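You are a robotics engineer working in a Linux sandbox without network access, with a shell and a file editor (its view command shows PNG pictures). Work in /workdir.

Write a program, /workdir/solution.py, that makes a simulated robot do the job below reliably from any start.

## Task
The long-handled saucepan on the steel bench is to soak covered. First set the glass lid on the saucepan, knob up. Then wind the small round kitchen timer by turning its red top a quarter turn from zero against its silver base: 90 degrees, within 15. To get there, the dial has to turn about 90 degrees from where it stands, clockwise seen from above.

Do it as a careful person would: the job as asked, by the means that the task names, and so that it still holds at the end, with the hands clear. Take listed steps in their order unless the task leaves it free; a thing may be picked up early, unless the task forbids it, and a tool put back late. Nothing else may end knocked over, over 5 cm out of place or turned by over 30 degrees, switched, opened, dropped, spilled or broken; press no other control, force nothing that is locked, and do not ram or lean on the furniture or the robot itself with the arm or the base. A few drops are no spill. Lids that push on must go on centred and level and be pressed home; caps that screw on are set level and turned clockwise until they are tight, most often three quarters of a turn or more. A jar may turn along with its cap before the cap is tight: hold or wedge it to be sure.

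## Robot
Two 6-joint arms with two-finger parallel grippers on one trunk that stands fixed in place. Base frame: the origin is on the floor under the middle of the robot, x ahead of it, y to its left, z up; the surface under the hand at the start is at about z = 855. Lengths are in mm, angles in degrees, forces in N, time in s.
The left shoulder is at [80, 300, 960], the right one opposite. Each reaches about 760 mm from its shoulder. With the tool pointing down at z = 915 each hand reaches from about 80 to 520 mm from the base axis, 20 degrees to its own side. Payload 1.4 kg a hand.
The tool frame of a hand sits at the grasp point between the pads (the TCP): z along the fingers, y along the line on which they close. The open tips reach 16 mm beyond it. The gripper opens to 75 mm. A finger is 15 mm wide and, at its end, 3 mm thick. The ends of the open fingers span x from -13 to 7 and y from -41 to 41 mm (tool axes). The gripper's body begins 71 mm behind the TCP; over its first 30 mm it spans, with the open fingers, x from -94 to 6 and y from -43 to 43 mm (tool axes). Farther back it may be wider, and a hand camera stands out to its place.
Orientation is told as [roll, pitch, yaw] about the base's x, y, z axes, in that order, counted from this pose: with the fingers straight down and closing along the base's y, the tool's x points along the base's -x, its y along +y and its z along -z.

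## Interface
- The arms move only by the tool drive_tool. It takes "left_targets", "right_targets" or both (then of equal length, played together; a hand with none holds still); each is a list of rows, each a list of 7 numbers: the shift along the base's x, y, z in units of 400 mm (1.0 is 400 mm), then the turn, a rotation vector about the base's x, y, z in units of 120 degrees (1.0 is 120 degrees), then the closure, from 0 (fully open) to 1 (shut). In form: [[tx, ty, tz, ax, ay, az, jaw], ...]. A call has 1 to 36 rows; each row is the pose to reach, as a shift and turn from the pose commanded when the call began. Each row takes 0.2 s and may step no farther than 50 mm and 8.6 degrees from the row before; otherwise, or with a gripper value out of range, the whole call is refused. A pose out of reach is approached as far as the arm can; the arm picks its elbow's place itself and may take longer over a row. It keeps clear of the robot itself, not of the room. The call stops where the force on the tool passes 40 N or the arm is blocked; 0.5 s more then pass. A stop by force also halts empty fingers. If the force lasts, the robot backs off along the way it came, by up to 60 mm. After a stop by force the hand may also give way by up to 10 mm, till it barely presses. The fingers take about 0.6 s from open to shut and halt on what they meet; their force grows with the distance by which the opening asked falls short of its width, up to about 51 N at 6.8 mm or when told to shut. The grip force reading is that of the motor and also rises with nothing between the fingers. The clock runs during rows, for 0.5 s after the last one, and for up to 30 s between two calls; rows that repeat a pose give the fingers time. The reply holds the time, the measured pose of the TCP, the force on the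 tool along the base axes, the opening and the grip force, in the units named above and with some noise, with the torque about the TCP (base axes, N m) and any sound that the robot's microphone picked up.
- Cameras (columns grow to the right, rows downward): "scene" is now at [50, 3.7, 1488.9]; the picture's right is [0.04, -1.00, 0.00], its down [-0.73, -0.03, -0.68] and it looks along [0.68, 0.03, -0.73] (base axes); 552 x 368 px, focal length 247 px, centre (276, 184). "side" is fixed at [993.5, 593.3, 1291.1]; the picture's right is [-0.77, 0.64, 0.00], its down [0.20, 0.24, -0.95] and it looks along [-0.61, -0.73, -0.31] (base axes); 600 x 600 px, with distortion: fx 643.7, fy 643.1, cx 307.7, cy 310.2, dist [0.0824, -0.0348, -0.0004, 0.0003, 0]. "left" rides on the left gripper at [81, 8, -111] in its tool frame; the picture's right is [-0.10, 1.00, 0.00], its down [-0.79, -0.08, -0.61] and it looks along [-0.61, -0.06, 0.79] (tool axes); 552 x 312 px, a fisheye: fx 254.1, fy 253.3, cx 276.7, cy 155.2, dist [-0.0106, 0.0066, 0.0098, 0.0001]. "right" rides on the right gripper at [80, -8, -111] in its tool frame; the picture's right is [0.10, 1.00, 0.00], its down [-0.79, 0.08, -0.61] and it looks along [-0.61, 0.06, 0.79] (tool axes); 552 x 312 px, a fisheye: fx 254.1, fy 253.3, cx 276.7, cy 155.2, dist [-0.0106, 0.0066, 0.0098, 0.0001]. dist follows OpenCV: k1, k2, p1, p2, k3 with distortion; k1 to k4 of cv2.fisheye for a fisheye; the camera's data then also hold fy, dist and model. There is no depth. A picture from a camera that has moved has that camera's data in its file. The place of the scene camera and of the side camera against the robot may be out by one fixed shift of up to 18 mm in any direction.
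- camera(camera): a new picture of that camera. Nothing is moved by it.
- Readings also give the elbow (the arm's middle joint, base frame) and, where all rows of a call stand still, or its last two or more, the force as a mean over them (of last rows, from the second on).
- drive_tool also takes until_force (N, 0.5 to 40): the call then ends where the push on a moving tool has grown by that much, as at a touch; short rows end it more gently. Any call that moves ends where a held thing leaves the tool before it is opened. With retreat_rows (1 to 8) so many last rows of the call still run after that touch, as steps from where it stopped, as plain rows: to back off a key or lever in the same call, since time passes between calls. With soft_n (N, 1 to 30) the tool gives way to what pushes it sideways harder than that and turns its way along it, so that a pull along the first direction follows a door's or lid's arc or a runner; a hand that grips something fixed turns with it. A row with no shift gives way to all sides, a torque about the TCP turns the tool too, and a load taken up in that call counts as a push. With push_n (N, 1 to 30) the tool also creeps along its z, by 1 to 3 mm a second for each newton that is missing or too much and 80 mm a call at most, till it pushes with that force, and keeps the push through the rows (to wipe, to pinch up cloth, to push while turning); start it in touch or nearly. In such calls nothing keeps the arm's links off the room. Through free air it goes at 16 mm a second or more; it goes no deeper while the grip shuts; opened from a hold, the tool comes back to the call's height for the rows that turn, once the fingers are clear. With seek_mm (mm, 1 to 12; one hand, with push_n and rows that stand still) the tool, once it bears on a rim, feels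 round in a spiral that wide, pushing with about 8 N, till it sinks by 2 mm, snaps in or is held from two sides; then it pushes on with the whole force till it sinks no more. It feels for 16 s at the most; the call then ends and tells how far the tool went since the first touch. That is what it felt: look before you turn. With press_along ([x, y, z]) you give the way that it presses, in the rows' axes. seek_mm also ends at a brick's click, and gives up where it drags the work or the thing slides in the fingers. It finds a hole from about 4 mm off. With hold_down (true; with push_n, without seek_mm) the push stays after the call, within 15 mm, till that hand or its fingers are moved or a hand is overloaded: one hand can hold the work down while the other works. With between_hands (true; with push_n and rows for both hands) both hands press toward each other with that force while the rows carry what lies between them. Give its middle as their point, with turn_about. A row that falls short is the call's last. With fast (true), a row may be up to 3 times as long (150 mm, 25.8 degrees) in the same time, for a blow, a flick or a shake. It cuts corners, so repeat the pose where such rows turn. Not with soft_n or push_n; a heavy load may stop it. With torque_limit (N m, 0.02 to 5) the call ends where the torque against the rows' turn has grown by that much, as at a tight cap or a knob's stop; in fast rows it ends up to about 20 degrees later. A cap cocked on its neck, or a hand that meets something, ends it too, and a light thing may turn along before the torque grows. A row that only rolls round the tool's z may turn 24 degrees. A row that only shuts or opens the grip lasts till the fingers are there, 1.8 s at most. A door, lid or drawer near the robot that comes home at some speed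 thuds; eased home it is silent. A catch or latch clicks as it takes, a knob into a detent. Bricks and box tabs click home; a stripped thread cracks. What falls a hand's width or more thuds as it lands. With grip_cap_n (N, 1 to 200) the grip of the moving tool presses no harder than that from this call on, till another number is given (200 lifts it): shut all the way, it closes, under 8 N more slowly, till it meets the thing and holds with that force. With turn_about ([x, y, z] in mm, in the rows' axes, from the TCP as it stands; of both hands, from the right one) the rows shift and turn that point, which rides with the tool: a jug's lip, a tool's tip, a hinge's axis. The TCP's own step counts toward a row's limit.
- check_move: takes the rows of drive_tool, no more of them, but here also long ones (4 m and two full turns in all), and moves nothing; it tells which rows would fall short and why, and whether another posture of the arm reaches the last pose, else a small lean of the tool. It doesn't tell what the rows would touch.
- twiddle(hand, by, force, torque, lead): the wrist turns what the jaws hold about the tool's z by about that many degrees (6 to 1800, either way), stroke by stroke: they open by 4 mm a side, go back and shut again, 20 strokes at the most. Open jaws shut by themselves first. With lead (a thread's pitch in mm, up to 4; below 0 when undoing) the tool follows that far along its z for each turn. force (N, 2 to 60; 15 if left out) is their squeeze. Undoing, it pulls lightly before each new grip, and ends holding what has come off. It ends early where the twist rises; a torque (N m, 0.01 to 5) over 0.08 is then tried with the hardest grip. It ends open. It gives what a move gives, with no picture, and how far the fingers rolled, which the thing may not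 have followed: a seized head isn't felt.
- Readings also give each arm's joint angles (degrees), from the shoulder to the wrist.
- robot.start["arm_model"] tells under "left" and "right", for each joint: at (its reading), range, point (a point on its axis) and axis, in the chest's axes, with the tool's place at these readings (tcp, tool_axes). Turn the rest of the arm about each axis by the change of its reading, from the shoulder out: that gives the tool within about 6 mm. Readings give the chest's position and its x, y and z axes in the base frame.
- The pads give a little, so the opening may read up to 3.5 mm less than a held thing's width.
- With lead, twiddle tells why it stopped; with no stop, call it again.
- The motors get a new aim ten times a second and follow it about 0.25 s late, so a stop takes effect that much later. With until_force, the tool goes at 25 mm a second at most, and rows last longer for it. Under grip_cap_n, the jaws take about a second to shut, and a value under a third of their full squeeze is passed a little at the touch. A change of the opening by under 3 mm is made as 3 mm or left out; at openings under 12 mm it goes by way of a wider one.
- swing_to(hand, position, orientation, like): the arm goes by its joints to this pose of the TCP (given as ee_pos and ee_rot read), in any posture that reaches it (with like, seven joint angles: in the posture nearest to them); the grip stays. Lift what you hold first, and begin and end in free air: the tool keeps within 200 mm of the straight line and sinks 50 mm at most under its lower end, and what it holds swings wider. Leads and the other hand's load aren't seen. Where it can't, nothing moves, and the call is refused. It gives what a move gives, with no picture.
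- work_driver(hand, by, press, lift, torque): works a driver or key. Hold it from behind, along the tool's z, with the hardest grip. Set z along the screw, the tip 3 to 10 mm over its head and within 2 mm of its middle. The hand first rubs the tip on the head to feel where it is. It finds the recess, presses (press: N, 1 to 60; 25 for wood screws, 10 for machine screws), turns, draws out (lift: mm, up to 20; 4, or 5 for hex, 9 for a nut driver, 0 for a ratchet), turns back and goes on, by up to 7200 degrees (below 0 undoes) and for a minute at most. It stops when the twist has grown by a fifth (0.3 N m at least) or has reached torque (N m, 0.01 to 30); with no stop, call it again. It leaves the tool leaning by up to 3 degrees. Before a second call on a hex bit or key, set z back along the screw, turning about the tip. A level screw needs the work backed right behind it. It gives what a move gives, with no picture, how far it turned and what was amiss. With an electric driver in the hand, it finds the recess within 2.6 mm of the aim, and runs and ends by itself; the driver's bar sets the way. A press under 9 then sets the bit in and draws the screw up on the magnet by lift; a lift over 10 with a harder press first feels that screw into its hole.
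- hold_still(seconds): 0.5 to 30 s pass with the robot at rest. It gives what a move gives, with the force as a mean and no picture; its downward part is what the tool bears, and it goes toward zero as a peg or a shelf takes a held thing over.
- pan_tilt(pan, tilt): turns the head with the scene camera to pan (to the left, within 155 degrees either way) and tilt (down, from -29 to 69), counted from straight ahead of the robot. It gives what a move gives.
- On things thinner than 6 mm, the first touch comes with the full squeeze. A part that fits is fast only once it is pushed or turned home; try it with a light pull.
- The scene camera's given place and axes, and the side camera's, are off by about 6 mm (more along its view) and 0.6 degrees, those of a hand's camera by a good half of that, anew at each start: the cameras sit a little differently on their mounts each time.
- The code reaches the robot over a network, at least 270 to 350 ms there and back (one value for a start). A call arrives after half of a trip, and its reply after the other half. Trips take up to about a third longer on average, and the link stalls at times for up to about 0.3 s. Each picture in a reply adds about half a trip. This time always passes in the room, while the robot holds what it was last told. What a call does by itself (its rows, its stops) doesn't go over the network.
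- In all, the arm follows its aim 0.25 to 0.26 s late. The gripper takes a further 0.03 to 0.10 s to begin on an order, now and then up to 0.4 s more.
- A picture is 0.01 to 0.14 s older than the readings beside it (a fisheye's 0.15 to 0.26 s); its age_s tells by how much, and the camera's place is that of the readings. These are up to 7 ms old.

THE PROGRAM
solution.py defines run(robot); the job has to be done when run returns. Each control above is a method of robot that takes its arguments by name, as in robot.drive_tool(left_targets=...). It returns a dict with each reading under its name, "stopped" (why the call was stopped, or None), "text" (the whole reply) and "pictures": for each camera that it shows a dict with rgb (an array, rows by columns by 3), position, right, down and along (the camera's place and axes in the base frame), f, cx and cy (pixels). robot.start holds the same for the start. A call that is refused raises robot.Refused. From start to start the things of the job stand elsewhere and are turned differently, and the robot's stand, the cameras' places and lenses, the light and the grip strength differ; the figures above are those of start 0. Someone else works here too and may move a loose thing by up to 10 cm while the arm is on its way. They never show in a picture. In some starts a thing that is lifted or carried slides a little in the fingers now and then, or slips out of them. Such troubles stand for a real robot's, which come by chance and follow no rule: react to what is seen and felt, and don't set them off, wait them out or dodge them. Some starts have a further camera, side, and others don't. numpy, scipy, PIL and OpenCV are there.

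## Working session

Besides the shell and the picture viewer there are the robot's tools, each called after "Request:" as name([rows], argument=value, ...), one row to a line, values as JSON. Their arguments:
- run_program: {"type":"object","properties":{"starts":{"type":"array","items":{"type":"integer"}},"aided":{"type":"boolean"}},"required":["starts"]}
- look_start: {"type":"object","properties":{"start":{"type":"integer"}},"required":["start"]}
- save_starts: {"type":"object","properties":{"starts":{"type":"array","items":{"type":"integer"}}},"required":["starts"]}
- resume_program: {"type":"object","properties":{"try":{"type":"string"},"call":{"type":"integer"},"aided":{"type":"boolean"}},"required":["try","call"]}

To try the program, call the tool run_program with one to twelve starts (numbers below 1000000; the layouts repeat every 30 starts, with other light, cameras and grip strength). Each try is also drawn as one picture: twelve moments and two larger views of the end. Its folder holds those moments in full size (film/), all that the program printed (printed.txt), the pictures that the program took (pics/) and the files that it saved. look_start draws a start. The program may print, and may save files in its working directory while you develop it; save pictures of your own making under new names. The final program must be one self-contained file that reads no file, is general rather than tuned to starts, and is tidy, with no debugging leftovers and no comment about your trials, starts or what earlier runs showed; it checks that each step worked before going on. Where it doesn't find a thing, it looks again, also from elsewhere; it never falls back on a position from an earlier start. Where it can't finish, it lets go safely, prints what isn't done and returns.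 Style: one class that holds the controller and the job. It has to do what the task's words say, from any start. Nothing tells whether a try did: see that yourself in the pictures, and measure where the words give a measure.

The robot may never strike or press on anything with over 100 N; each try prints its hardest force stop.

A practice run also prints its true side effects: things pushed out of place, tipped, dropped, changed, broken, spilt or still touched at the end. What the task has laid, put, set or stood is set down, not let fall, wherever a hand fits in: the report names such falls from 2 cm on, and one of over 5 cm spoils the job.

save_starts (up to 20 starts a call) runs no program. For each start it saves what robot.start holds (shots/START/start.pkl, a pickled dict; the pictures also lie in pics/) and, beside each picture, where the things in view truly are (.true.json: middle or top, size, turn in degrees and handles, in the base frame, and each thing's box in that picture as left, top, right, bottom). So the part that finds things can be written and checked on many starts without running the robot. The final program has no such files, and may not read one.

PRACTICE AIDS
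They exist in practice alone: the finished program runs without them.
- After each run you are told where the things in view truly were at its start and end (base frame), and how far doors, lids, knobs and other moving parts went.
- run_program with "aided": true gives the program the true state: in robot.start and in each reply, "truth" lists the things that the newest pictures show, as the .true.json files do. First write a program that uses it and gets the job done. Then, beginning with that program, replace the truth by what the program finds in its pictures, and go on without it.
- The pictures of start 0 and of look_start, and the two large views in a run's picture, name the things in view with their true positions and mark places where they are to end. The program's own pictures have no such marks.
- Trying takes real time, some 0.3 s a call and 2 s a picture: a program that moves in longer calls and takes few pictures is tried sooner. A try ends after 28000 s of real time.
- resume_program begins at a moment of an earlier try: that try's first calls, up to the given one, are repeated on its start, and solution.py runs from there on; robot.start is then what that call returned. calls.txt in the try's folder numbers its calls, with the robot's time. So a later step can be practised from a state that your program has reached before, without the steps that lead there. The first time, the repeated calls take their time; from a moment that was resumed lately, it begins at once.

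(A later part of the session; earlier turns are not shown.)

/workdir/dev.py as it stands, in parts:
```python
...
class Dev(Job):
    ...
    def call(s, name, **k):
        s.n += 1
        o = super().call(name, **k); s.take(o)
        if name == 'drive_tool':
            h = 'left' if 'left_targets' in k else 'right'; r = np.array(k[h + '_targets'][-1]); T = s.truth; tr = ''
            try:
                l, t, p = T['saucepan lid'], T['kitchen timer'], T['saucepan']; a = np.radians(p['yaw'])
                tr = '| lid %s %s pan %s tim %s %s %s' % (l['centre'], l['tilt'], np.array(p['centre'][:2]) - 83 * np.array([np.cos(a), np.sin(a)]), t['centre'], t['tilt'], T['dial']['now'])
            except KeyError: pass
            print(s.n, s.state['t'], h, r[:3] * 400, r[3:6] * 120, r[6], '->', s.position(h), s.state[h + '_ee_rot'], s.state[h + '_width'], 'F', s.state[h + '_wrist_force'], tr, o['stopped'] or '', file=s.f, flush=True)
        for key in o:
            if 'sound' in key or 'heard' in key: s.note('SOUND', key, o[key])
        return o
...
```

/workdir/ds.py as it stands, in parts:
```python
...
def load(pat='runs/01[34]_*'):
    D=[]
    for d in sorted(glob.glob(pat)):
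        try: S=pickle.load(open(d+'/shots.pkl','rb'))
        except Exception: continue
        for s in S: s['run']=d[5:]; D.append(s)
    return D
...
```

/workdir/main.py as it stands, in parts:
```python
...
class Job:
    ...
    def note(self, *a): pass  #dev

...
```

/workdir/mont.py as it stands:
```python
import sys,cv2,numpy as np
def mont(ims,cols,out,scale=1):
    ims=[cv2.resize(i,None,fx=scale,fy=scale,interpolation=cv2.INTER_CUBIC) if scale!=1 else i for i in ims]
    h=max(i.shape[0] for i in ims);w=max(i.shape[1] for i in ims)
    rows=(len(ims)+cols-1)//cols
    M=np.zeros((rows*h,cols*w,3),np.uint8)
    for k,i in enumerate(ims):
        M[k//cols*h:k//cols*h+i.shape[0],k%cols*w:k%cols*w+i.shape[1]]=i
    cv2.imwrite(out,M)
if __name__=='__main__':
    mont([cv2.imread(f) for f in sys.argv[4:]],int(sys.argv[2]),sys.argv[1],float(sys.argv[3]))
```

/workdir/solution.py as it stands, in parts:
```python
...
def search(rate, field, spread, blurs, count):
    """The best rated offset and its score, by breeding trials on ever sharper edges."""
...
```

Request:
run_program(starts=[101,113,115,117,118,119,133,141,142,144], aided=false)

```text
start 101: the program ran to its end; ended at 318 s after 206 calls; force stops 1, the hardest at 40 N; side effects: none; picture: runs/029_start101/film.png
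truly, at the start (base frame, mm): saucepan lid middle [620.0, -120.0, 884.0], turned -90.0 degrees; saucepan middle [680.0, 17.0, 904.0], turned -90.0 degrees; dial middle [542.0, 325.0, 903.0], turned to 0.0 degrees (shut 0.0, open 355.0); kitchen timer middle [542.0, 325.0, 872.0], turned -32.0 degrees; cutlery drawer middle [614.0, -375.0, 680.0], slid to 0.0 (shut 0.0, open 400.0); utensil drawer middle [619.0, 95.0, 704.0], slid to 0.0 (shut 0.0, open 400.0); carrot end middle [835.0, 325.0, 863.0], turned -10.0 degrees; steam pan middle [810.0, -460.0, 905.0], turned -90.0 degrees
truly, at the end (base frame, mm): saucepan lid middle [693.0, 97.0, 971.0], turned -88.0 degrees; saucepan middle [693.0, 13.0, 904.0], turned -89.0 degrees; dial middle [540.0, 322.0, 903.0], turned to 92.1 degrees (shut 0.0, open 355.0); kitchen timer middle [540.0, 322.0, 872.0], turned -30.0 degrees
truly, parts that move: dial turns from 0 (shut) to 355 (open) degrees: 0 at the start, 0 to 93.7 on the way, 92.1 at the end; cutlery drawer slides from 0 (shut) to 400 (open) mm: 0 at the start, 0 to 0 on the way, 0 at the end; utensil drawer slides from 0 (shut) to 400 (open) mm: 0 at the start, 0 to 0 on the way, 0 at the end; towel drawer slides from 0 (shut) to 400 (open) mm: 0 at the start, 0 to 0 on the way, 0 at the end; sanitiser pump slides from 0 (shut) to 20 (open) mm: -0 at the start, -0 to -0 on the way, -0 at the end; dish soap pump slides from 0 (shut) to 20 (open) mm: -0 at the start, -0 to -0 on the way, -0 at the end
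Setback: the lid has moved
Setback: the saucepan is not where it was expected
Done: the lid is on and the timer is wound by about 89 degrees.

start 113: the program ran to its end; ended at 200 s after 123 calls; force stops 0; side effects: none; picture: runs/029_start113/film.png
truly, at the start (base frame, mm): saucepan lid middle [570.0, -170.0, 884.0], turned -90.0 degrees; saucepan middle [630.0, -33.0, 904.0], turned -90.0 degrees; dial middle [438.0, 211.0, 903.0], turned to 0.0 degrees (shut 0.0, open 355.0); kitchen timer middle [438.0, 211.0, 872.0], turned -16.0 degrees; cutlery drawer middle [564.0, -425.0, 680.0], slid to 0.0 (shut 0.0, open 400.0); utensil drawer middle [569.0, 45.0, 704.0], slid to 0.0 (shut 0.0, open 400.0); carrot end middle [785.0, 275.0, 863.0], turned -10.0 degrees; sponge middle [670.0, 580.0, 871.0]; steam pan middle [760.0, -510.0, 905.0], turned -90.0 degrees; scouring pad middle [800.0, -190.0, 860.0], turned -90.0 degrees; carrot end middle [825.0, 260.0, 863.0], turned -90.0 degrees
truly, at the end (base frame, mm): saucepan lid middle [633.0, 56.0, 971.0], turned -71.0 degrees; saucepan middle [636.0, -28.0, 904.0], turned -88.0 degrees; dial middle [438.0, 216.0, 903.0], turned to 91.2 degrees (shut 0.0, open 355.0); kitchen timer middle [438.0, 216.0, 872.0], turned -14.0 degrees; sponge middle [670.0, 580.0, 871.0]; cutlery drawer middle [564.0, -425.0, 680.0], slid to 0.0 (shut 0.0, open 400.0)
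truly, parts that move: dial turns from 0 (shut) to 355 (open) degrees: 0 at the start, 0 to 92.8 on the way, 91.2 at the end; cutlery drawer slides from 0 (shut) to 400 (open) mm: 0 at the start, 0 to 0 on the way, 0 at the end; utensil drawer slides from 0 (shut) to 400 (open) mm: 0 at the start, 0 to 0 on the way, 0 at the end; sanitiser pump slides from 0 (shut) to 20 (open) mm: -0 at the start, -0 to -0 on the way, -0 at the end; dish soap pump slides from 0 (shut) to 20 (open) mm: -0 at the start, -0 to -0 on the way, -0 at the end; towel drawer slides from 0 (shut) to 400 (open) mm: 0 at the start, 0 to 0 on the way, 0 at the end
Setback: the lid has moved
Done: the lid is on and the timer is wound by about 89 degrees.

start 115: the program ran to its end; ended at 174 s after 108 calls; force stops 0; side effects: none; picture: runs/029_start115/film.png
truly, at the start (base frame, mm): saucepan lid middle [520.0, -120.0, 884.0], turned -90.0 degrees; saucepan middle [580.0, 17.0, 904.0], turned -90.0 degrees; dial middle [349.0, 139.0, 903.0], turned to 0.0 degrees (shut 0.0, open 355.0); kitchen timer middle [349.0, 139.0, 872.0], turned -78.0 degrees; cutlery drawer middle [514.0, -375.0, 680.0], slid to 0.0 (shut 0.0, open 400.0); utensil drawer middle [519.0, 95.0, 704.0], slid to 0.0 (shut 0.0, open 400.0); carrot end middle [735.0, 325.0, 863.0], turned -10.0 degrees; steam pan middle [710.0, -460.0, 905.0], turned -90.0 degrees; carrot end middle [775.0, 310.0, 863.0], turned -90.0 degrees; scouring pad middle [750.0, -140.0, 860.0], turned -90.0 degrees; sponge middle [620.0, 630.0, 871.0]; carrot end middle [800.0, 270.0, 863.0], turned -50.0 degrees; towel drawer middle [512.0, 95.0, 511.0], slid to 0.0 (shut 0.0, open 400.0)
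truly, at the end (base frame, mm): saucepan lid middle [582.0, 101.0, 970.0], turned -74.0 degrees; saucepan middle [581.0, 18.0, 904.0], turned -90.0 degrees; dial middle [354.0, 142.0, 903.0], turned to 90.8 degrees (shut 0.0, open 355.0); kitchen timer middle [354.0, 142.0, 872.0], turned -75.0 degrees; cutlery drawer middle [514.0, -375.0, 680.0], slid to 0.0 (shut 0.0, open 400.0); steam pan middle [710.0, -460.0, 905.0], turned -90.0 degrees; carrot end middle [735.0, 325.0, 863.0], turned -10.0 degrees
truly, parts that move: dial turns from 0 (shut) to 355 (open) degrees: 0 at the start, 0 to 92.5 on the way, 90.8 at the end; cutlery drawer slides from 0 (shut) to 400 (open) mm: 0 at the start, 0 to 0 on the way, 0 at the end; utensil drawer slides from 0 (shut) to 400 (open) mm: 0 at the start, 0 to 0 on the way, 0 at the end; towel drawer slides from 0 (shut) to 400 (open) mm: 0 at the start, 0 to 0 on the way, 0 at the end; sanitiser pump slides from 0 (shut) to 20 (open) mm: -0 at the start, -0 to -0 on the way, -0 at the end; dish soap pump slides from 0 (shut) to 20 (open) mm: -0 at the start, -0 to -0 on the way, -0 at the end
Done: the lid is on and the timer is wound by about 88 degrees.

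start 117: the program ran to its end; ended at 249 s after 159 calls; force stops 0; side effects: none; picture: runs/029_start117/film.png
truly, at the start (base frame, mm): saucepan lid middle [570.0, -170.0, 884.0], turned -90.0 degrees; saucepan middle [630.0, -33.0, 904.0], turned -90.0 degrees; dial middle [422.0, 188.0, 903.0], turned to 0.0 degrees (shut 0.0, open 355.0); kitchen timer middle [422.0, 188.0, 872.0], turned -20.0 degrees; cutlery drawer middle [564.0, -425.0, 680.0], slid to 0.0 (shut 0.0, open 400.0); utensil drawer middle [569.0, 45.0, 704.0], slid to 0.0 (shut 0.0, open 400.0); sponge middle [670.0, 580.0, 871.0]; carrot end middle [785.0, 275.0, 863.0], turned -10.0 degrees; steam pan middle [760.0, -510.0, 905.0], turned -90.0 degrees; scouring pad middle [800.0, -190.0, 860.0], turned -90.0 degrees; carrot end middle [825.0, 260.0, 863.0], turned -90.0 degrees
truly, at the end (base frame, mm): saucepan lid middle [639.0, 46.0, 971.0], turned -82.0 degrees; saucepan middle [636.0, -36.0, 904.0], turned -92.0 degrees; dial middle [424.0, 184.0, 903.0], turned to 90.8 degrees (shut 0.0, open 355.0); kitchen timer middle [424.0, 184.0, 872.0], turned -21.0 degrees; sponge middle [670.0, 580.0, 871.0]; cutlery drawer middle [564.0, -425.0, 680.0], slid to 0.0 (shut 0.0, open 400.0)
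truly, parts that move: dial turns from 0 (shut) to 355 (open) degrees: 0 at the start, 0 to 92.2 on the way, 90.8 at the end; cutlery drawer slides from 0 (shut) to 400 (open) mm: 0 at the start, 0 to 0 on the way, 0 at the end; utensil drawer slides from 0 (shut) to 400 (open) mm: 0 at the start, 0 to 0 on the way, 0 at the end; towel drawer slides from 0 (shut) to 400 (open) mm: 0 at the start, 0 to 0 on the way, 0 at the end; sanitiser pump slides from 0 (shut) to 20 (open) mm: -0 at the start, -0 to -0 on the way, -0 at the end; dish soap pump slides from 0 (shut) to 20 (open) mm: -0 at the start, -0 to -0 on the way, -0 at the end
Setback: the lid has moved
Done: the lid is on and the timer is wound by about 89 degrees.

start 118: the program ran to its end; ended at 175 s after 109 calls; force stops 0; side effects: none; picture: runs/029_start118/film.png
truly, at the start (base frame, mm): saucepan lid middle [520.0, -170.0, 884.0], turned -90.0 degrees; saucepan middle [580.0, -33.0, 904.0], turned -90.0 degrees; dial middle [407.0, 208.0, 903.0], turned to 0.0 degrees (shut 0.0, open 355.0); kitchen timer middle [407.0, 208.0, 872.0], turned -175.0 degrees; cutlery drawer middle [514.0, -425.0, 680.0], slid to 0.0 (shut 0.0, open 400.0); utensil drawer middle [519.0, 45.0, 704.0], slid to 0.0 (shut 0.0, open 400.0); carrot end middle [735.0, 275.0, 863.0], turned -10.0 degrees; sponge middle [620.0, 580.0, 871.0]; scouring pad middle [750.0, -190.0, 860.0], turned -90.0 degrees; steam pan middle [710.0, -510.0, 905.0], turned -90.0 degrees; carrot end middle [800.0, 220.0, 863.0], turned -50.0 degrees
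truly, at the end (base frame, mm): saucepan lid middle [593.0, 58.0, 971.0], turned -69.0 degrees; saucepan middle [589.0, -26.0, 904.0], turned -92.0 degrees; dial middle [404.0, 212.0, 903.0], turned to 88.7 degrees (shut 0.0, open 355.0); kitchen timer middle [404.0, 212.0, 872.0], turned -172.0 degrees; sponge middle [620.0, 580.0, 871.0]; cutlery drawer middle [514.0, -425.0, 680.0], slid to 0.0 (shut 0.0, open 400.0); steam pan middle [710.0, -510.0, 905.0], turned -90.0 degrees; carrot end middle [735.0, 275.0, 863.0], turned -10.0 degrees
truly, parts that move: dial turns from 0 (shut) to 355 (open) degrees: 0 at the start, 0 to 90.4 on the way, 88.7 at the end; cutlery drawer slides from 0 (shut) to 400 (open) mm: 0 at the start, 0 to 0 on the way, 0 at the end; utensil drawer slides from 0 (shut) to 400 (open) mm: 0 at the start, 0 to 0 on the way, 0 at the end; towel drawer slides from 0 (shut) to 400 (open) mm: 0 at the start, 0 to 0 on the way, 0 at the end; sanitiser pump slides from 0 (shut) to 20 (open) mm: -0 at the start, -0 to -0 on the way, -0 at the end; dish soap pump slides from 0 (shut) to 20 (open) mm: -0 at the start, -0 to -0 on the way, -0 at the end
Done: the lid is on and the timer is wound by about 89 degrees.

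start 119: the program ran to its end; ended at 188 s after 119 calls; force stops 0; side effects: none; picture: runs/029_start119/film.png
truly, at the start (base frame, mm): saucepan lid middle [520.0, -170.0, 884.0], turned -90.0 degrees; saucepan middle [580.0, -33.0, 904.0], turned -90.0 degrees; dial middle [350.0, 195.0, 903.0], turned to 0.0 degrees (shut 0.0, open 355.0); kitchen timer middle [350.0, 195.0, 872.0], turned 79.0 degrees; cutlery drawer middle [514.0, -425.0, 680.0], slid to 0.0 (shut 0.0, open 400.0); utensil drawer middle [519.0, 45.0, 704.0], slid to 0.0 (shut 0.0, open 400.0); carrot end middle [735.0, 275.0, 863.0], turned -10.0 degrees; sponge middle [620.0, 580.0, 871.0]; scouring pad middle [750.0, -190.0, 860.0], turned -90.0 degrees; steam pan middle [710.0, -510.0, 905.0], turned -90.0 degrees; carrot end middle [775.0, 260.0, 863.0], turned -90.0 degrees; carrot end middle [800.0, 220.0, 863.0], turned -50.0 degrees
truly, at the end (base frame, mm): saucepan lid middle [593.0, 58.0, 971.0], turned -70.0 degrees; saucepan middle [589.0, -25.0, 904.0], turned -92.0 degrees; dial middle [346.0, 201.0, 903.0], turned to 90.6 degrees (shut 0.0, open 355.0); kitchen timer middle [346.0, 201.0, 872.0], turned 84.0 degrees; sponge middle [620.0, 580.0, 871.0]; cutlery drawer middle [514.0, -425.0, 680.0], slid to 0.0 (shut 0.0, open 400.0); steam pan middle [710.0, -510.0, 905.0], turned -90.0 degrees; carrot end middle [735.0, 275.0, 863.0], turned -10.0 degrees
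truly, parts that move: dial turns from 0 (shut) to 355 (open) degrees: 0 at the start, 0 to 92.4 on the way, 90.6 at the end; cutlery drawer slides from 0 (shut) to 400 (open) mm: 0 at the start, 0 to 0 on the way, 0 at the end; utensil drawer slides from 0 (shut) to 400 (open) mm: 0 at the start, 0 to 0 on the way, 0 at the end; sanitiser pump slides from 0 (shut) to 20 (open) mm: -0 at the start, -0 to -0 on the way, -0 at the end; dish soap pump slides from 0 (shut) to 20 (open) mm: -0 at the start, -0 to -0 on the way, -0 at the end
Setback: the lid has moved
Done: the lid is on and the timer is wound by about 89 degrees.

start 133: the program ran to its end; ended at 232 s after 150 calls; force stops 0; side effects: none; picture: runs/029_start133/film.png
truly, at the start (base frame, mm): saucepan lid middle [570.0, -220.0, 884.0], turned -90.0 degrees; saucepan middle [630.0, -83.0, 904.0], turned -90.0 degrees; dial middle [393.0, 147.0, 903.0], turned to 0.0 degrees (shut 0.0, open 355.0); kitchen timer middle [393.0, 147.0, 872.0], turned 24.0 degrees; cutlery drawer middle [564.0, -475.0, 680.0], slid to 0.0 (shut 0.0, open 400.0); sponge middle [670.0, 530.0, 871.0]; utensil drawer middle [569.0, -5.0, 704.0], slid to 0.0 (shut 0.0, open 400.0); carrot end middle [785.0, 225.0, 863.0], turned -10.0 degrees; scouring pad middle [800.0, -240.0, 860.0], turned -90.0 degrees; steam pan middle [760.0, -560.0, 905.0], turned -90.0 degrees
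truly, at the end (base frame, mm): saucepan lid middle [645.0, -7.0, 970.0], turned -70.0 degrees; saucepan middle [644.0, -90.0, 904.0], turned -90.0 degrees; dial middle [392.0, 149.0, 903.0], turned to 90.9 degrees (shut 0.0, open 355.0); kitchen timer middle [392.0, 149.0, 872.0], turned 26.0 degrees; sponge middle [670.0, 530.0, 871.0]; cutlery drawer middle [564.0, -475.0, 680.0], slid to 0.0 (shut 0.0, open 400.0)
truly, parts that move: dial turns from 0 (shut) to 355 (open) degrees: 0 at the start, 0 to 92.7 on the way, 90.9 at the end; cutlery drawer slides from 0 (shut) to 400 (open) mm: 0 at the start, 0 to 0 on the way, 0 at the end; utensil drawer slides from 0 (shut) to 400 (open) mm: 0 at the start, 0 to 0 on the way, 0 at the end; towel drawer slides from 0 (shut) to 400 (open) mm: 0 at the start, 0 to 0 on the way, 0 at the end; sanitiser pump slides from 0 (shut) to 20 (open) mm: -0 at the start, -0 to -0 on the way, -0 at the end; dish soap pump slides from 0 (shut) to 20 (open) mm: -0 at the start, -0 to -0 on the way, -0 at the end
Done: the lid is on and the timer is wound by about 89 degrees.

start 141: the program ran to its end; ended at 168 s after 105 calls; force stops 0; side effects: none; picture: runs/029_start141/film.png
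truly, at the start (base frame, mm): saucepan lid middle [620.0, -220.0, 884.0], turned -90.0 degrees; saucepan middle [680.0, -83.0, 904.0], turned -90.0 degrees; dial middle [504.0, 107.0, 903.0], turned to 0.0 degrees (shut 0.0, open 355.0); kitchen timer middle [504.0, 107.0, 872.0], turned -13.0 degrees; cutlery drawer middle [614.0, -475.0, 680.0], slid to 0.0 (shut 0.0, open 400.0); sponge middle [720.0, 530.0, 871.0]; utensil drawer middle [619.0, -5.0, 704.0], slid to 0.0 (shut 0.0, open 400.0); carrot end middle [835.0, 225.0, 863.0], turned -10.0 degrees
truly, at the end (base frame, mm): saucepan lid middle [679.0, -1.0, 971.0], turned -74.0 degrees; saucepan middle [680.0, -83.0, 904.0], turned -90.0 degrees; dial middle [508.0, 107.0, 903.0], turned to 90.9 degrees (shut 0.0, open 355.0); kitchen timer middle [508.0, 107.0, 872.0], turned -12.0 degrees; sponge middle [720.0, 530.0, 871.0]
truly, parts that move: dial turns from 0 (shut) to 355 (open) degrees: 0 at the start, 0 to 92.5 on the way, 90.9 at the end; cutlery drawer slides from 0 (shut) to 400 (open) mm: 0 at the start, 0 to 0 on the way, 0 at the end; utensil drawer slides from 0 (shut) to 400 (open) mm: 0 at the start, 0 to 0 on the way, 0 at the end; towel drawer slides from 0 (shut) to 400 (open) mm: 0 at the start, 0 to 0 on the way, 0 at the end; sanitiser pump slides from 0 (shut) to 20 (open) mm: -0 at the start, -0 to -0 on the way, -0 at the end; dish soap pump slides from 0 (shut) to 20 (open) mm: -0 at the start, -0 to -0 on the way, -0 at the end
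Done: the lid is on and the timer is wound by about 89 degrees.

start 142: the program ran to its end; ended at 168 s after 109 calls; force stops 0; side effects: none; picture: runs/029_start142/film.png
truly, at the start (base frame, mm): saucepan lid middle [570.0, -220.0, 884.0], turned -90.0 degrees; saucepan middle [630.0, -83.0, 904.0], turned -90.0 degrees; dial middle [399.0, 64.0, 903.0], turned to 0.0 degrees (shut 0.0, open 355.0); kitchen timer middle [399.0, 64.0, 872.0], turned -171.0 degrees; cutlery drawer middle [564.0, -475.0, 680.0], slid to 0.0 (shut 0.0, open 400.0); sponge middle [670.0, 530.0, 871.0]; utensil drawer middle [569.0, -5.0, 704.0], slid to 0.0 (shut 0.0, open 400.0); carrot end middle [785.0, 225.0, 863.0], turned -10.0 degrees; scouring pad middle [800.0, -240.0, 860.0], turned -90.0 degrees; carrot end middle [825.0, 210.0, 863.0], turned -90.0 degrees; steam pan middle [760.0, -560.0, 905.0], turned -90.0 degrees
truly, at the end (base frame, mm): saucepan lid middle [640.0, 6.0, 970.0], turned -72.0 degrees; saucepan middle [636.0, -78.0, 904.0], turned -92.0 degrees; dial middle [403.0, 66.0, 903.0], turned to 90.8 degrees (shut 0.0, open 355.0); kitchen timer middle [403.0, 66.0, 872.0], turned -168.0 degrees; sponge middle [670.0, 530.0, 871.0]; cutlery drawer middle [564.0, -475.0, 680.0], slid to 0.0 (shut 0.0, open 400.0)
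truly, parts that move: dial turns from 0 (shut) to 355 (open) degrees: 0 at the start, 0 to 92.3 on the way, 90.8 at the end; cutlery drawer slides from 0 (shut) to 400 (open) mm: 0 at the start, 0 to 0 on the way, 0 at the end; utensil drawer slides from 0 (shut) to 400 (open) mm: 0 at the start, 0 to 0 on the way, 0 at the end; towel drawer slides from 0 (shut) to 400 (open) mm: 0 at the start, 0 to 0 on the way, 0 at the end; sanitiser pump slides from 0 (shut) to 20 (open) mm: -0 at the start, -0 to -0 on the way, -0 at the end; dish soap pump slides from 0 (shut) to 20 (open) mm: -0 at the start, -0 to -0 on the way, -0 at the end
Done: the lid is on and the timer is wound by about 89 degrees.

start 144: the program ran to its end; ended at 171 s after 110 calls; force stops 0; side effects: none; picture: runs/029_start144/film.png
truly, at the start (base frame, mm): saucepan lid middle [570.0, -220.0, 884.0], turned -90.0 degrees; saucepan middle [630.0, -83.0, 904.0], turned -90.0 degrees; dial middle [416.0, 142.0, 903.0], turned to 0.0 degrees (shut 0.0, open 355.0); kitchen timer middle [416.0, 142.0, 872.0], turned -6.0 degrees; cutlery drawer middle [564.0, -475.0, 680.0], slid to 0.0 (shut 0.0, open 400.0); sponge middle [670.0, 530.0, 871.0]; utensil drawer middle [569.0, -5.0, 704.0], slid to 0.0 (shut 0.0, open 400.0); carrot end middle [785.0, 225.0, 863.0], turned -10.0 degrees; scouring pad middle [800.0, -240.0, 860.0], turned -90.0 degrees; carrot end middle [825.0, 210.0, 863.0], turned -90.0 degrees; steam pan middle [760.0, -560.0, 905.0], turned -90.0 degrees
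truly, at the end (base frame, mm): saucepan lid middle [638.0, 4.0, 971.0], turned -72.0 degrees; saucepan middle [635.0, -79.0, 904.0], turned -91.0 degrees; dial middle [418.0, 142.0, 903.0], turned to 92.3 degrees (shut 0.0, open 355.0); kitchen timer middle [418.0, 142.0, 872.0], turned -5.0 degrees; sponge middle [670.0, 530.0, 871.0]; cutlery drawer middle [564.0, -475.0, 680.0], slid to 0.0 (shut 0.0, open 400.0)
truly, parts that move: dial turns from 0 (shut) to 355 (open) degrees: 0 at the start, 0 to 94 on the way, 92.3 at the end; cutlery drawer slides from 0 (shut) to 400 (open) mm: 0 at the start, 0 to 0 on the way, 0 at the end; utensil drawer slides from 0 (shut) to 400 (open) mm: 0 at the start, 0 to 0 on the way, 0 at the end; towel drawer slides from 0 (shut) to 400 (open) mm: 0 at the start, 0 to 0 on the way, 0 at the end; sanitiser pump slides from 0 (shut) to 20 (open) mm: -0 at the start, -0 to -0 on the way, -0 at the end; dish soap pump slides from 0 (shut) to 20 (open) mm: -0 at the start, -0 to -0 on the way, -0 at the end
Done: the lid is on and the timer is wound by about 90 degrees.
```

```bash
cd /workdir; grep -v "s drive_tool$\|s camera$\|s hold_still$\|s pan_tilt$" runs/029_start101/calls.txt | head; ls runs/029_start101 runs/029_start101/film; ls runs/029_start101/pics | grep png | tr '\n' ' '
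```

```text
runs/029_start101:
calls.txt
film
film.png
pics
printed.txt
solution.py

runs/029_start101/film:
00_0s.png
01_21s.png
02_46s.png
03_62s.png
04_86s.png
05_109s.png
06_137s.png
07_164s.png
08_206s.png
09_231s.png
10_285s.png
11_318s.png
000_left.png 000_right.png 000_scene.png 000_side.png 002_left.png 004_right.png 012_scene.png 017_right.png 023_scene.png 028_right.png 033_right.png 037_right.png 045_left.png 054_left.png 057_left.png 061_left.png 075_left.png 081_left.png 086_left.png 091_left.png 103_right.png 125_scene.png 130_left.png 134_left.png 139_left.png 150_right.png 153_right.png 157_right.png 160_right.png 176_right.png 181_scene.png 184_left.png 187_left.png 190_left.png 203_left.png 206_right.png 210_right.png 213_right.png 218_left.png 227_left.png 237_left.png 242_scene.png 
```

View /workdir/runs/029_start101/film.png

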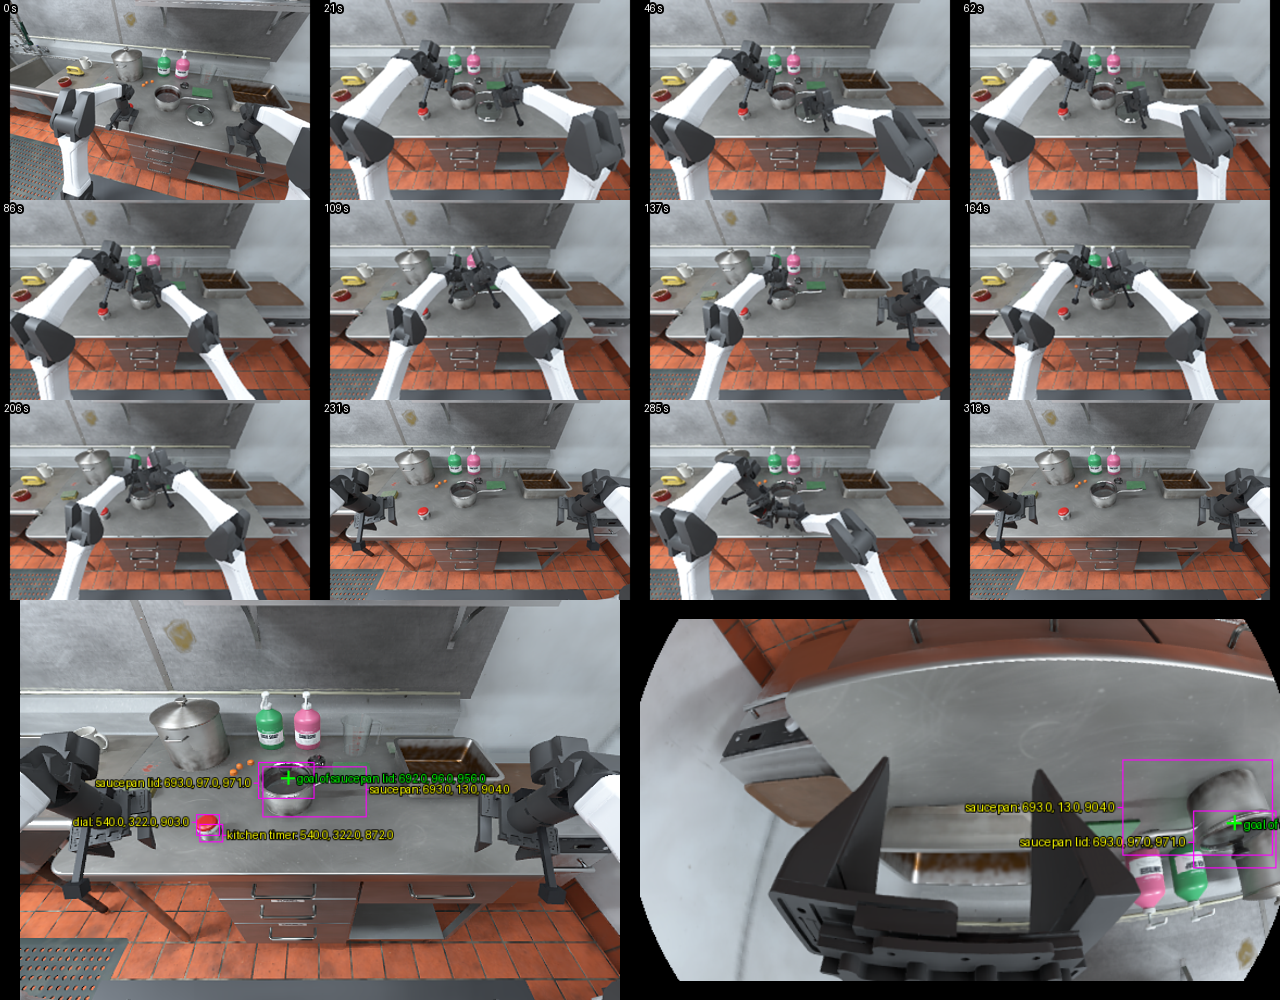

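```bash
cd /workdir; python - <<'E'
s=open('dev.py').read()
s=s.replace("        for key in o:\n","        if o.get('stopped') or 'stop' in o.get('text', '').lower(): s.note('TEXT', name, repr(o.get('stopped')), o['text'][:300].replace('\\n', ' / '))\n        for key in o:\n")
open('dev.py','w').write(s)
E
cat main.py dev.py > solution.py
```

```text
(no output)
```

Request:
run_program(starts=[101], aided=true)

```text
start 101: the program ran to its end; ended at 239 s after 163 calls; force stops 0; side effects: none; picture: runs/030_start101/film.png
truly, at the start (base frame, mm): saucepan lid middle [620.0, -120.0, 884.0], turned -90.0 degrees; saucepan middle [680.0, 17.0, 904.0], turned -90.0 degrees; dial middle [542.0, 325.0, 903.0], turned to 0.0 degrees (shut 0.0, open 355.0); kitchen timer middle [542.0, 325.0, 872.0], turned -32.0 degrees; cutlery drawer middle [614.0, -375.0, 680.0], slid to 0.0 (shut 0.0, open 400.0); utensil drawer middle [619.0, 95.0, 704.0], slid to 0.0 (shut 0.0, open 400.0); carrot end middle [835.0, 325.0, 863.0], turned -10.0 degrees; steam pan middle [810.0, -460.0, 905.0], turned -90.0 degrees
truly, at the end (base frame, mm): saucepan lid middle [693.0, 96.0, 970.0], turned -77.0 degrees; saucepan middle [691.0, 13.0, 904.0], turned -91.0 degrees; dial middle [541.0, 324.0, 903.0], turned to 91.7 degrees (shut 0.0, open 355.0); kitchen timer middle [541.0, 324.0, 872.0], turned -31.0 degrees
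truly, parts that move: dial turns from 0 (shut) to 355 (open) degrees: 0 at the start, 0 to 93.2 on the way, 91.7 at the end; cutlery drawer slides from 0 (shut) to 400 (open) mm: 0 at the start, 0 to 0 on the way, 0 at the end; utensil drawer slides from 0 (shut) to 400 (open) mm: 0 at the start, 0 to 0 on the way, 0 at the end; sanitiser pump slides from 0 (shut) to 20 (open) mm: -0 at the start, -0 to -0 on the way, -0 at the end; dish soap pump slides from 0 (shut) to 20 (open) mm: -0 at the start, -0 to -0 on the way, -0 at the end
Done: the lid is on and the timer is wound by about 89 degrees.
```

```bash
cd /workdir; cp final_v1.py solution.py; d=$(ls -d runs/030_*); grep -n "TEXT\|SETBACK\|LAID\|# lay" $d/debug.txt | cut -c1-420; python - <<'E'
import re,glob,numpy as np
for l in open(glob.glob('runs/030_*/debug.txt')[0]):
    m=re.search(r' F (\[[^]]*\])',l)
    if m and np.linalg.norm(eval(m.group(1)))>24: print(re.sub(' +',' ',l)[:210].strip())
E
```

```text
25:   # lay right flat 60.9 pitch 8.0 short 27.5
52:   # LAID [-27.4 -16.5  11.4] 9.0
71:   # lay left flat 64.1 pitch -4.0 short 5
114:   # LAID [13.7 -2.4  4. ] 0.9
```

```bash
cd /workdir; awk '{printf "%s:%s%s ", $1, substr($4,1,1), sprintf("%.1f",$2-p); p=$2}' runs/029_start101/calls.txt | cut -c1-2200; echo; python - <<'E'
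import cv2
from mont import mont
L=[]
for n in '075_left 091_left 103_right 125_scene 150_right 176_right'.split():
    im=cv2.imread('runs/029_start101/pics/%s.png'%n)
    if 'scene' not in n: im=im[::-1,::-1].copy()
    else: im=im[:312].copy()
    cv2.putText(im,n,(5,14),0,.5,(0,255,255),1);L.append(im)
mont(L,3,'v/a.png')
E
```

```text
1:h1.2 2:c0.3 3:h1.7 4:c0.3 5:d2.4 6:d2.0 7:d1.8 8:d2.1 9:p1.4 10:c0.3 11:d4.5 12:d3.2 13:h1.4 14:c0.3 15:d2.3 16:d3.1 17:d3.0 18:p1.3 19:c0.3 20:d4.4 21:d3.2 22:h1.3 23:c0.3 24:d2.8 25:d1.2 26:h1.4 27:c0.3 28:d2.0 29:h1.3 30:c0.4 31:d1.5 32:d1.3 33:d1.2 34:d1.2 35:d1.5 36:h1.3 37:c0.3 38:d2.4 39:d1.3 40:d1.3 41:d1.9 42:d2.3 43:h1.4 44:c0.3 45:d1.9 46:h1.4 47:c0.2 48:d2.2 49:h1.3 50:c0.3 51:d2.3 52:d1.4 53:d1.4 54:d1.5 55:d1.4 56:d1.4 57:d1.4 58:d1.6 59:d1.8 60:h1.3 61:c0.4 62:d2.4 63:d1.2 64:d1.7 65:h1.3 66:c0.3 67:d2.7 68:d1.2 69:h1.3 70:c0.3 71:d1.9 72:d1.3 73:h1.3 74:c0.3 75:d1.5 76:d1.2 77:d1.3 78:d1.2 79:d1.6 80:d1.6 81:d1.3 82:d1.2 83:h1.7 84:c0.4 85:d4.7 86:d1.5 87:d1.4 88:d1.4 89:d1.4 90:d1.4 91:d1.5 92:d1.4 93:d1.4 94:d1.4 95:d1.4 96:d1.5 97:d1.5 98:d1.4 99:d1.6 100:d3.6 101:p1.3 102:c0.3 103:d6.6 104:d3.5 105:h1.3 106:c0.3 107:d2.8 108:d1.2 109:h1.3 110:c0.4 111:d1.9 112:d1.2 113:h1.4 114:c0.3 115:d1.6 116:d1.2 117:d1.2 118:d1.3 119:d1.5 120:d1.7 121:d1.3 122:d1.2 123:h1.3 124:c0.3 125:d2.2 126:h1.3 127:c0.3 128:d2.4 129:h1.3 130:c0.3 131:d2.2 132:h1.3 133:c0.3 134:d2.4 135:d1.4 136:d1.4 137:d1.4 138:d1.4 139:d1.4 140:d1.5 141:d1.4 142:d1.4 143:d1.5 144:d1.4 145:d1.8 146:h1.3 147:c0.3 148:d4.8 149:d3.6 150:p1.4 151:c0.3 152:d2.7 153:h1.3 154:c0.4 155:d2.5 156:h1.4 157:c0.3 158:d1.9 159:h1.3 160:c0.4 161:d1.6 162:d1.3 163:d1.2 164:d1.2 165:d2.1 166:d1.6 167:d2.1 168:d2.0 169:d2.0 170:h1.3 171:c0.3 172:d4.9 173:h1.4 174:c0.3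 175:d2.4 176:h1.3 177:c0.3 178:d2.1 179:h1.3 180:c0.3 181:d1.9 182:d2.1 183:d3.8 184:h1.3 185:c0.3 186:d1.9 187:d1.6 188:d1.6 189:d4.7 190:d2.1 191:d2.0 192:h1.3 193:c0.4 194:d1.7 195:d1.4 196:d1.5 197:d1.4 198:d1.5 199:d1.4 200:d1.6 201:h1.3 202:c0.4 203:d1.9 204:d2.8 205:p1.4 206:c0.3 
```

View /workdir/v/a.png

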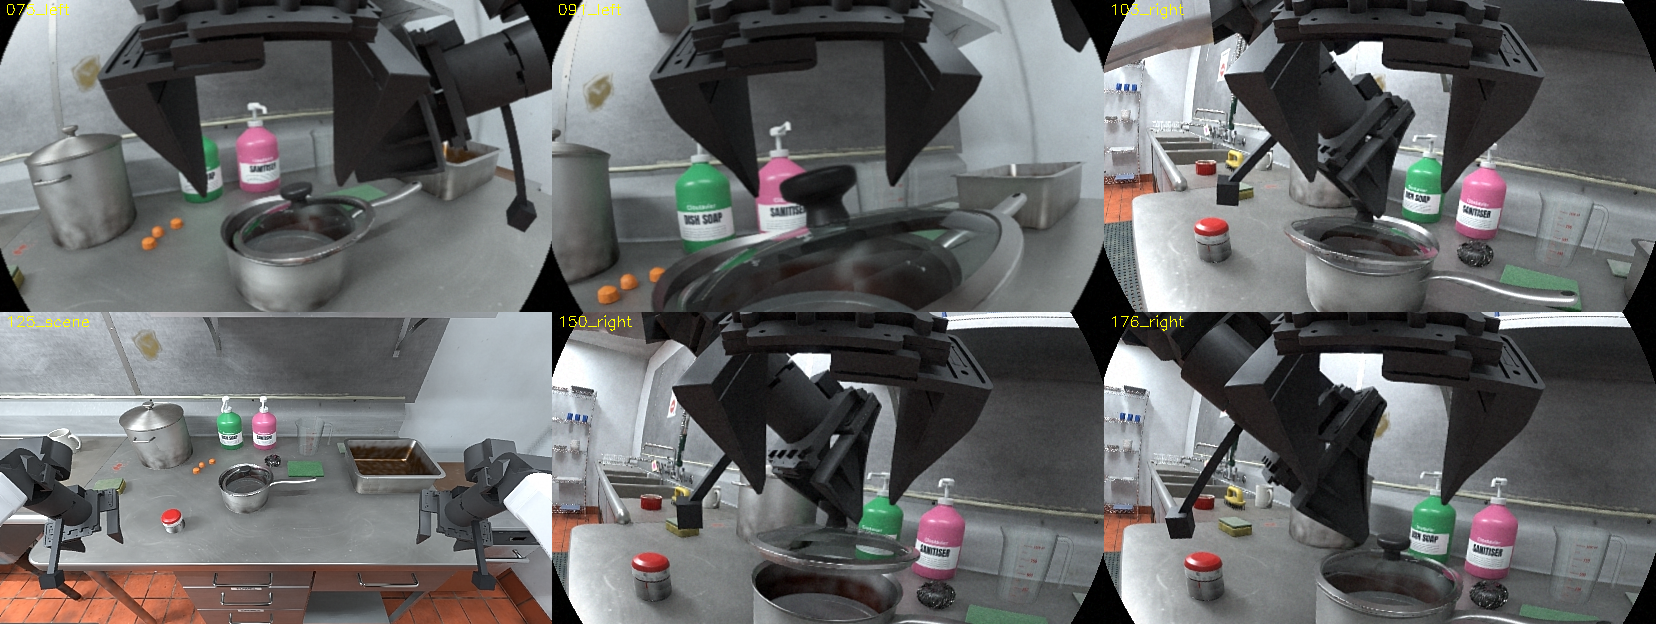

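```bash
cd /workdir; cat > solution.py <<'E'
def run(robot):
    s = robot.start
    print(repr(s.get('stopped')), {k: s[k] for k in s if k.endswith(('ee_pos', 'wrist_force', 'width'))})
    print(s['text'][:260])
E
```

```text
(no output)
```

Request:
resume_program(try="029_start101", call=97, aided=true)

```text
start 101: the program ran to its end; ended at 146 s after 0 calls; force stops 1, the hardest at 40 N; side effects: saucepan lid is still touched; picture: runs/031_start101/film.png
truly, at the start (base frame, mm): saucepan lid middle [620.0, -120.0, 884.0], turned -90.0 degrees; saucepan middle [680.0, 17.0, 904.0], turned -90.0 degrees; dial middle [542.0, 325.0, 903.0], turned to 0.0 degrees (shut 0.0, open 355.0); kitchen timer middle [542.0, 325.0, 872.0], turned -32.0 degrees; cutlery drawer middle [614.0, -375.0, 680.0], slid to 0.0 (shut 0.0, open 400.0); utensil drawer middle [619.0, 95.0, 704.0], slid to 0.0 (shut 0.0, open 400.0); carrot end middle [835.0, 325.0, 863.0], turned -10.0 degrees; steam pan middle [810.0, -460.0, 905.0], turned -90.0 degrees
truly, at the end (base frame, mm): saucepan lid middle [669.0, 87.0, 975.0], turned -83.0 degrees; saucepan middle [680.0, 17.0, 904.0], turned -90.0 degrees; dial middle [542.0, 325.0, 903.0], turned to 0.0 degrees (shut 0.0, open 355.0); steel scourer middle [890.0, 0.0, 872.0], turned -90.0 degrees; kitchen timer middle [542.0, 325.0, 872.0], turned -32.0 degrees; utensil drawer middle [619.0, 95.0, 704.0], slid to 0.0 (shut 0.0, open 400.0); scouring pad middle [850.0, -140.0, 860.0], turned -90.0 degrees; sanitiser pump middle [1031.0, 40.0, 1074.0], slid to -0.0 (shut 0.0, open 20.0); dish soap pump middle [1031.0, 200.0, 1074.0], slid to -0.0 (shut 0.0, open 20.0); sanitiser bottle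 middle [1050.0, 40.0, 947.0], turned -90.0 degrees; dish soap bottle middle [1050.0, 200.0, 947.0], turned -90.0 degrees; measuring jug middle [1000.0, -180.0, 927.0], turned -90.0 degrees; cutlery drawer middle [614.0, -375.0, 680.0], slid to 0.0 (shut 0.0, open 400.0)
truly, parts that move: dial turns from 0 (shut) to 355 (open) degrees: 0 at the start, 0 to 0 on the way, 0 at the end; cutlery drawer slides from 0 (shut) to 400 (open) mm: 0 at the start, 0 to 0 on the way, 0 at the end; utensil drawer slides from 0 (shut) to 400 (open) mm: 0 at the start, 0 to 0 on the way, 0 at the end; towel drawer slides from 0 (shut) to 400 (open) mm: 0 at the start, 0 to 0 on the way, 0 at the end; sanitiser pump slides from 0 (shut) to 20 (open) mm: -0 at the start, -0 to -0 on the way, -0 at the end; dish soap pump slides from 0 (shut) to 20 (open) mm: -0 at the start, -0 to -0 on the way, -0 at the end
None {'left_ee_pos': [663.8, 90.3, 1016.4], 'left_wrist_force': [8.9, -2.7, 1.6], 'left_width': 39.6, 'right_ee_pos': [353.1, -381.4, 1043.4], 'right_wrist_force': [2.8, -0.4, 1.3], 'right_width': 75.0}
t: 146.0
left_ee_pos: [663.8, 90.3, 1016.4]
left_ee_rot: [0.1, -61.4, -19.2]
left_wrist_force: [8.9, -2.7, 1.6]
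left_wrist_torque: [0.11, 0.16, -0.02]
left_width: 39.6
left_finger_force: 56.1
left_joint angles: [19.2, 42.2, 0.0, 58.3, 18.0, 90.1, 0.0]
left_elb
```

```bash
cd /workdir; cp final_v1.py solution.py
```

```text
(no output)
```

```bash
cd /workdir; cat > solution.py <<'E'
def run(robot):
    s = robot.start
    print(repr(s.get('stopped')), {k: s[k] for k in s if k.endswith(('ee_pos', 'ee_rot', 'wrist_force', 'width'))})
    print([l for l in s['text'].split('\n') if not l.startswith(('left_', 'right_', 'chest', 'truth'))][:4])
E
```

```text
(no output)
```

Request:
resume_program(try="029_start101", call=83)

```text
start 101: the program ran to its end; ended at 124 s after 0 calls; force stops 1, the hardest at 40 N; side effects: saucepan lid is still touched; picture: runs/032_start101/film.png
truly, at the start (base frame, mm): saucepan lid middle [620.0, -120.0, 884.0], turned -90.0 degrees; saucepan middle [680.0, 17.0, 904.0], turned -90.0 degrees; dial middle [542.0, 325.0, 903.0], turned to 0.0 degrees (shut 0.0, open 355.0); kitchen timer middle [542.0, 325.0, 872.0], turned -32.0 degrees; cutlery drawer middle [614.0, -375.0, 680.0], slid to 0.0 (shut 0.0, open 400.0); utensil drawer middle [619.0, 95.0, 704.0], slid to 0.0 (shut 0.0, open 400.0); carrot end middle [835.0, 325.0, 863.0], turned -10.0 degrees; steam pan middle [810.0, -460.0, 905.0], turned -90.0 degrees
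truly, at the end (base frame, mm): saucepan lid middle [650.0, 92.0, 979.0], turned -83.0 degrees; saucepan middle [680.0, 17.0, 904.0], turned -90.0 degrees; dial middle [542.0, 325.0, 903.0], turned to 0.0 degrees (shut 0.0, open 355.0); kitchen timer middle [542.0, 325.0, 872.0], turned -32.0 degrees; steel scourer middle [890.0, 0.0, 872.0], turned -90.0 degrees; utensil drawer middle [619.0, 95.0, 704.0], slid to 0.0 (shut 0.0, open 400.0); scouring pad middle [850.0, -140.0, 860.0], turned -90.0 degrees; sanitiser pump middle [1031.0, 40.0, 1074.0], slid to -0.0 (shut 0.0, open 20.0); dish soap pump middle [1031.0, 200.0, 1074.0], slid to -0.0 (shut 0.0, open 20.0); sanitiser bottle middle [1050.0, 40.0, 947.0], turned -90.0 degrees; dish soap bottle middle [1050.0, 200.0, 947.0], turned -90.0 degrees; measuring jug middle [1000.0, -180.0, 927.0], turned -90.0 degrees
truly, parts that move: dial turns from 0 (shut) to 355 (open) degrees: 0 at the start, 0 to 0 on the way, 0 at the end; cutlery drawer slides from 0 (shut) to 400 (open) mm: 0 at the start, 0 to 0 on the way, 0 at the end; utensil drawer slides from 0 (shut) to 400 (open) mm: 0 at the start, 0 to 0 on the way, 0 at the end; towel drawer slides from 0 (shut) to 400 (open) mm: 0 at the start, 0 to 0 on the way, 0 at the end; sanitiser pump slides from 0 (shut) to 20 (open) mm: -0 at the start, -0 to -0 on the way, -0 at the end; dish soap pump slides from 0 (shut) to 20 (open) mm: -0 at the start, -0 to -0 on the way, -0 at the end
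'stopped (left hand): the force on the tool passed its limit at 40 N (the readings are from after the stop); the commanded pose is now the measured one' {'left_ee_pos': [653.7, 93.6, 1013.9], 'left_ee_rot': [0.6, -49.8, -20.1], 'left_wrist_force': [10.8, -3.8, 3.0], 'left_width': 39.6, 'right_ee_pos': [539.2, 5.0, 1080.3], 'right_ee_rot': [-0.2, -48.8, 32.7], 'right_wrist_force': [1.1, 1.0, 0.8], 'right_width': 75.0}
['t: 123.7', 'head pan, tilt: [0.0, 44.9]', 'stops so far: 1, the hardest at 40 N', 'stopped (left hand): the force on the tool passed its limit at 40 N (the readings are from after the stop); the commanded pose is now the measured one']
```

```bash
cd /workdir; cp solution.py x8.py; cp final_v1.py solution.py; python - <<'E'
import json,glob
for n in '037_right 045_left 054_left 057_left 061_left 075_left 081_left 086_left 091_left 103_right'.split():
    j=json.load(open('runs/029_start101/pics/%s.json'%n));print(n,j.get('position'),j.get('along'))
E
```

```text
037_right [459.8, -130.9, 900.1] [0.8751, 0.4591, 0.1527]
045_left [398.5, 206.0, 1119.7] [0.9201, -0.333, -0.2061]
054_left [398.4, 206.2, 1119.7] [0.9198, -0.3332, -0.2073]
057_left [398.5, 206.1, 1119.8] [0.9198, -0.3333, -0.2071]
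061_left [398.5, 206.1, 1119.8] [0.9198, -0.3334, -0.207]
075_left [398.7, 206.0, 1119.8] [0.9197, -0.3338, -0.2068]
081_left [447.6, 170.9, 1084.1] [0.9045, -0.3875, -0.1782]
086_left [496.0, 152.5, 1027.5] [0.9164, -0.394, 0.0708]
091_left [537.0, 139.2, 1013.0] [0.9173, -0.3896, 0.0818]
103_right [427.8, -75.7, 1092.4] [0.8086, 0.5851, -0.0627]
```

```bash
cd /workdir; cat > solution.py <<'E'
def run(robot):
    s = robot.start
    print(repr(s.get('stopped')), {k: s[k] for k in s if k.startswith('left_')})
    print([l for l in s['text'].split('\n') if not l.startswith(('left_', 'right_', 'chest', 'truth'))][:4])
E
grep -A14 "# lay left" runs/030_start101/debug.txt | sed 's/ cpu.*//; s/ tim .*//; s/  */ /g' | cut -c1-200 | head -4; grep -B8 "# lay left" runs/030_start101/debug.txt | sed 's/ cpu.*//; s/ tim .*//; s/  */ /g' | cut -c1-200
```

```text
 # lay left flat 64.1 pitch -4.0 short 5
72 102.1 left [ 9.5 18.1 -12.3] [ 5.6 -3.2 -2.1] 1.0 -> [ 663.8 103.6 1025.9] [11.0, -57.4, -31.6] 40.0 F [8.7, -2.3, 0.0] | lid [665.0, 105.0, 988.0] 4 pan [680. 100.]
 # fit right 15 half hidden saucepan score 0.51 [680.1 106.8 967.7] off [-0.2 0. 0.3] tip 0.2
 # fit right 15 held lid score 0.50 [666. 112.2 988.5] off [ 2.9 3.3 -15.8] tip 2.2
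63 90.5 left [-3.2 3.8 -4.8] [0.1 0. 0.3] 0.0 -> [ 658.1 83.7 1005.9] [-0.2, -58.2, -19.7] 75.0 F [7.7, -2.9, 2.4] | lid [653.0, 82.0, 977.0] 0 pan [680. 100.]
64 91.7 left [-3.4 2.2 9.2] [-0. -0.4 0.1] 0.0 -> [ 654.1 86.1 1010.3] [-0.2, -57.7, -19.6] 75.0 F [5.5, -3.1, 1.1] | lid [653.0, 82.0, 977.0] 0 pan [680. 100.]
65 92.9 left [ 0.6 -0.2 4.8] [-0.2 -0.8 -0. ] 0.0 -> [ 652.5 87.7 1010.9] [0.1, -57.6, -19.8] 75.0 F [0.5, 0.2, -1.7] | lid [653.0, 82.0, 977.0] 0 pan [680. 100.]
66 94.1 left [ 2.2 -1.8 4.2] [-0.4 -0.9 -0.1] 0.0 -> [ 653.6 87.1 1013.3] [0.1, -58.3, -19.8] 75.0 F [1.6, -1.3, -1.2] | lid [653.0, 82.0, 977.0] 0 pan [680. 100.]
67 95.7 left [0. 0. 0.] [0. 0. 0.] 1.0 -> [ 653.6 86.2 1013.7] [-0.1, -58.3, -19.8] 40.0 F [-0.4, -0.5, 0.3] | lid [655.0, 86.0, 977.0] 5 pan [680. 100.]
68 97.3 left [ 5.6 -2. 35. ] [-1. -2.8 0. ] 1.0 -> [ 652.9 87.8 1038.6] [0.6, -58.6, -20.4] 40.0 F [-8.9, 3.5, -6.2] | lid [655.0, 88.0, 1002.0] 5 pan [680. 100.]
69 98.5 left [ 0.4 -0.8 12. ] [-0.1 0.2 0. ] 1.0 -> [ 653.5 87.1 1051.1] [0.7, -58.7, -20.4] 40.0 F [-12.7, 4.4, -8.6] | lid [655.0, 87.0, 1015.0] 5 pan [680. 100.]
 # fit right 14 saucepan score 0.63 [680.3 106.8 967.4] off [ 5.8 14.5 19.4] tip 3.0
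 # lay left flat 64.1 pitch -4.0 short 5
```

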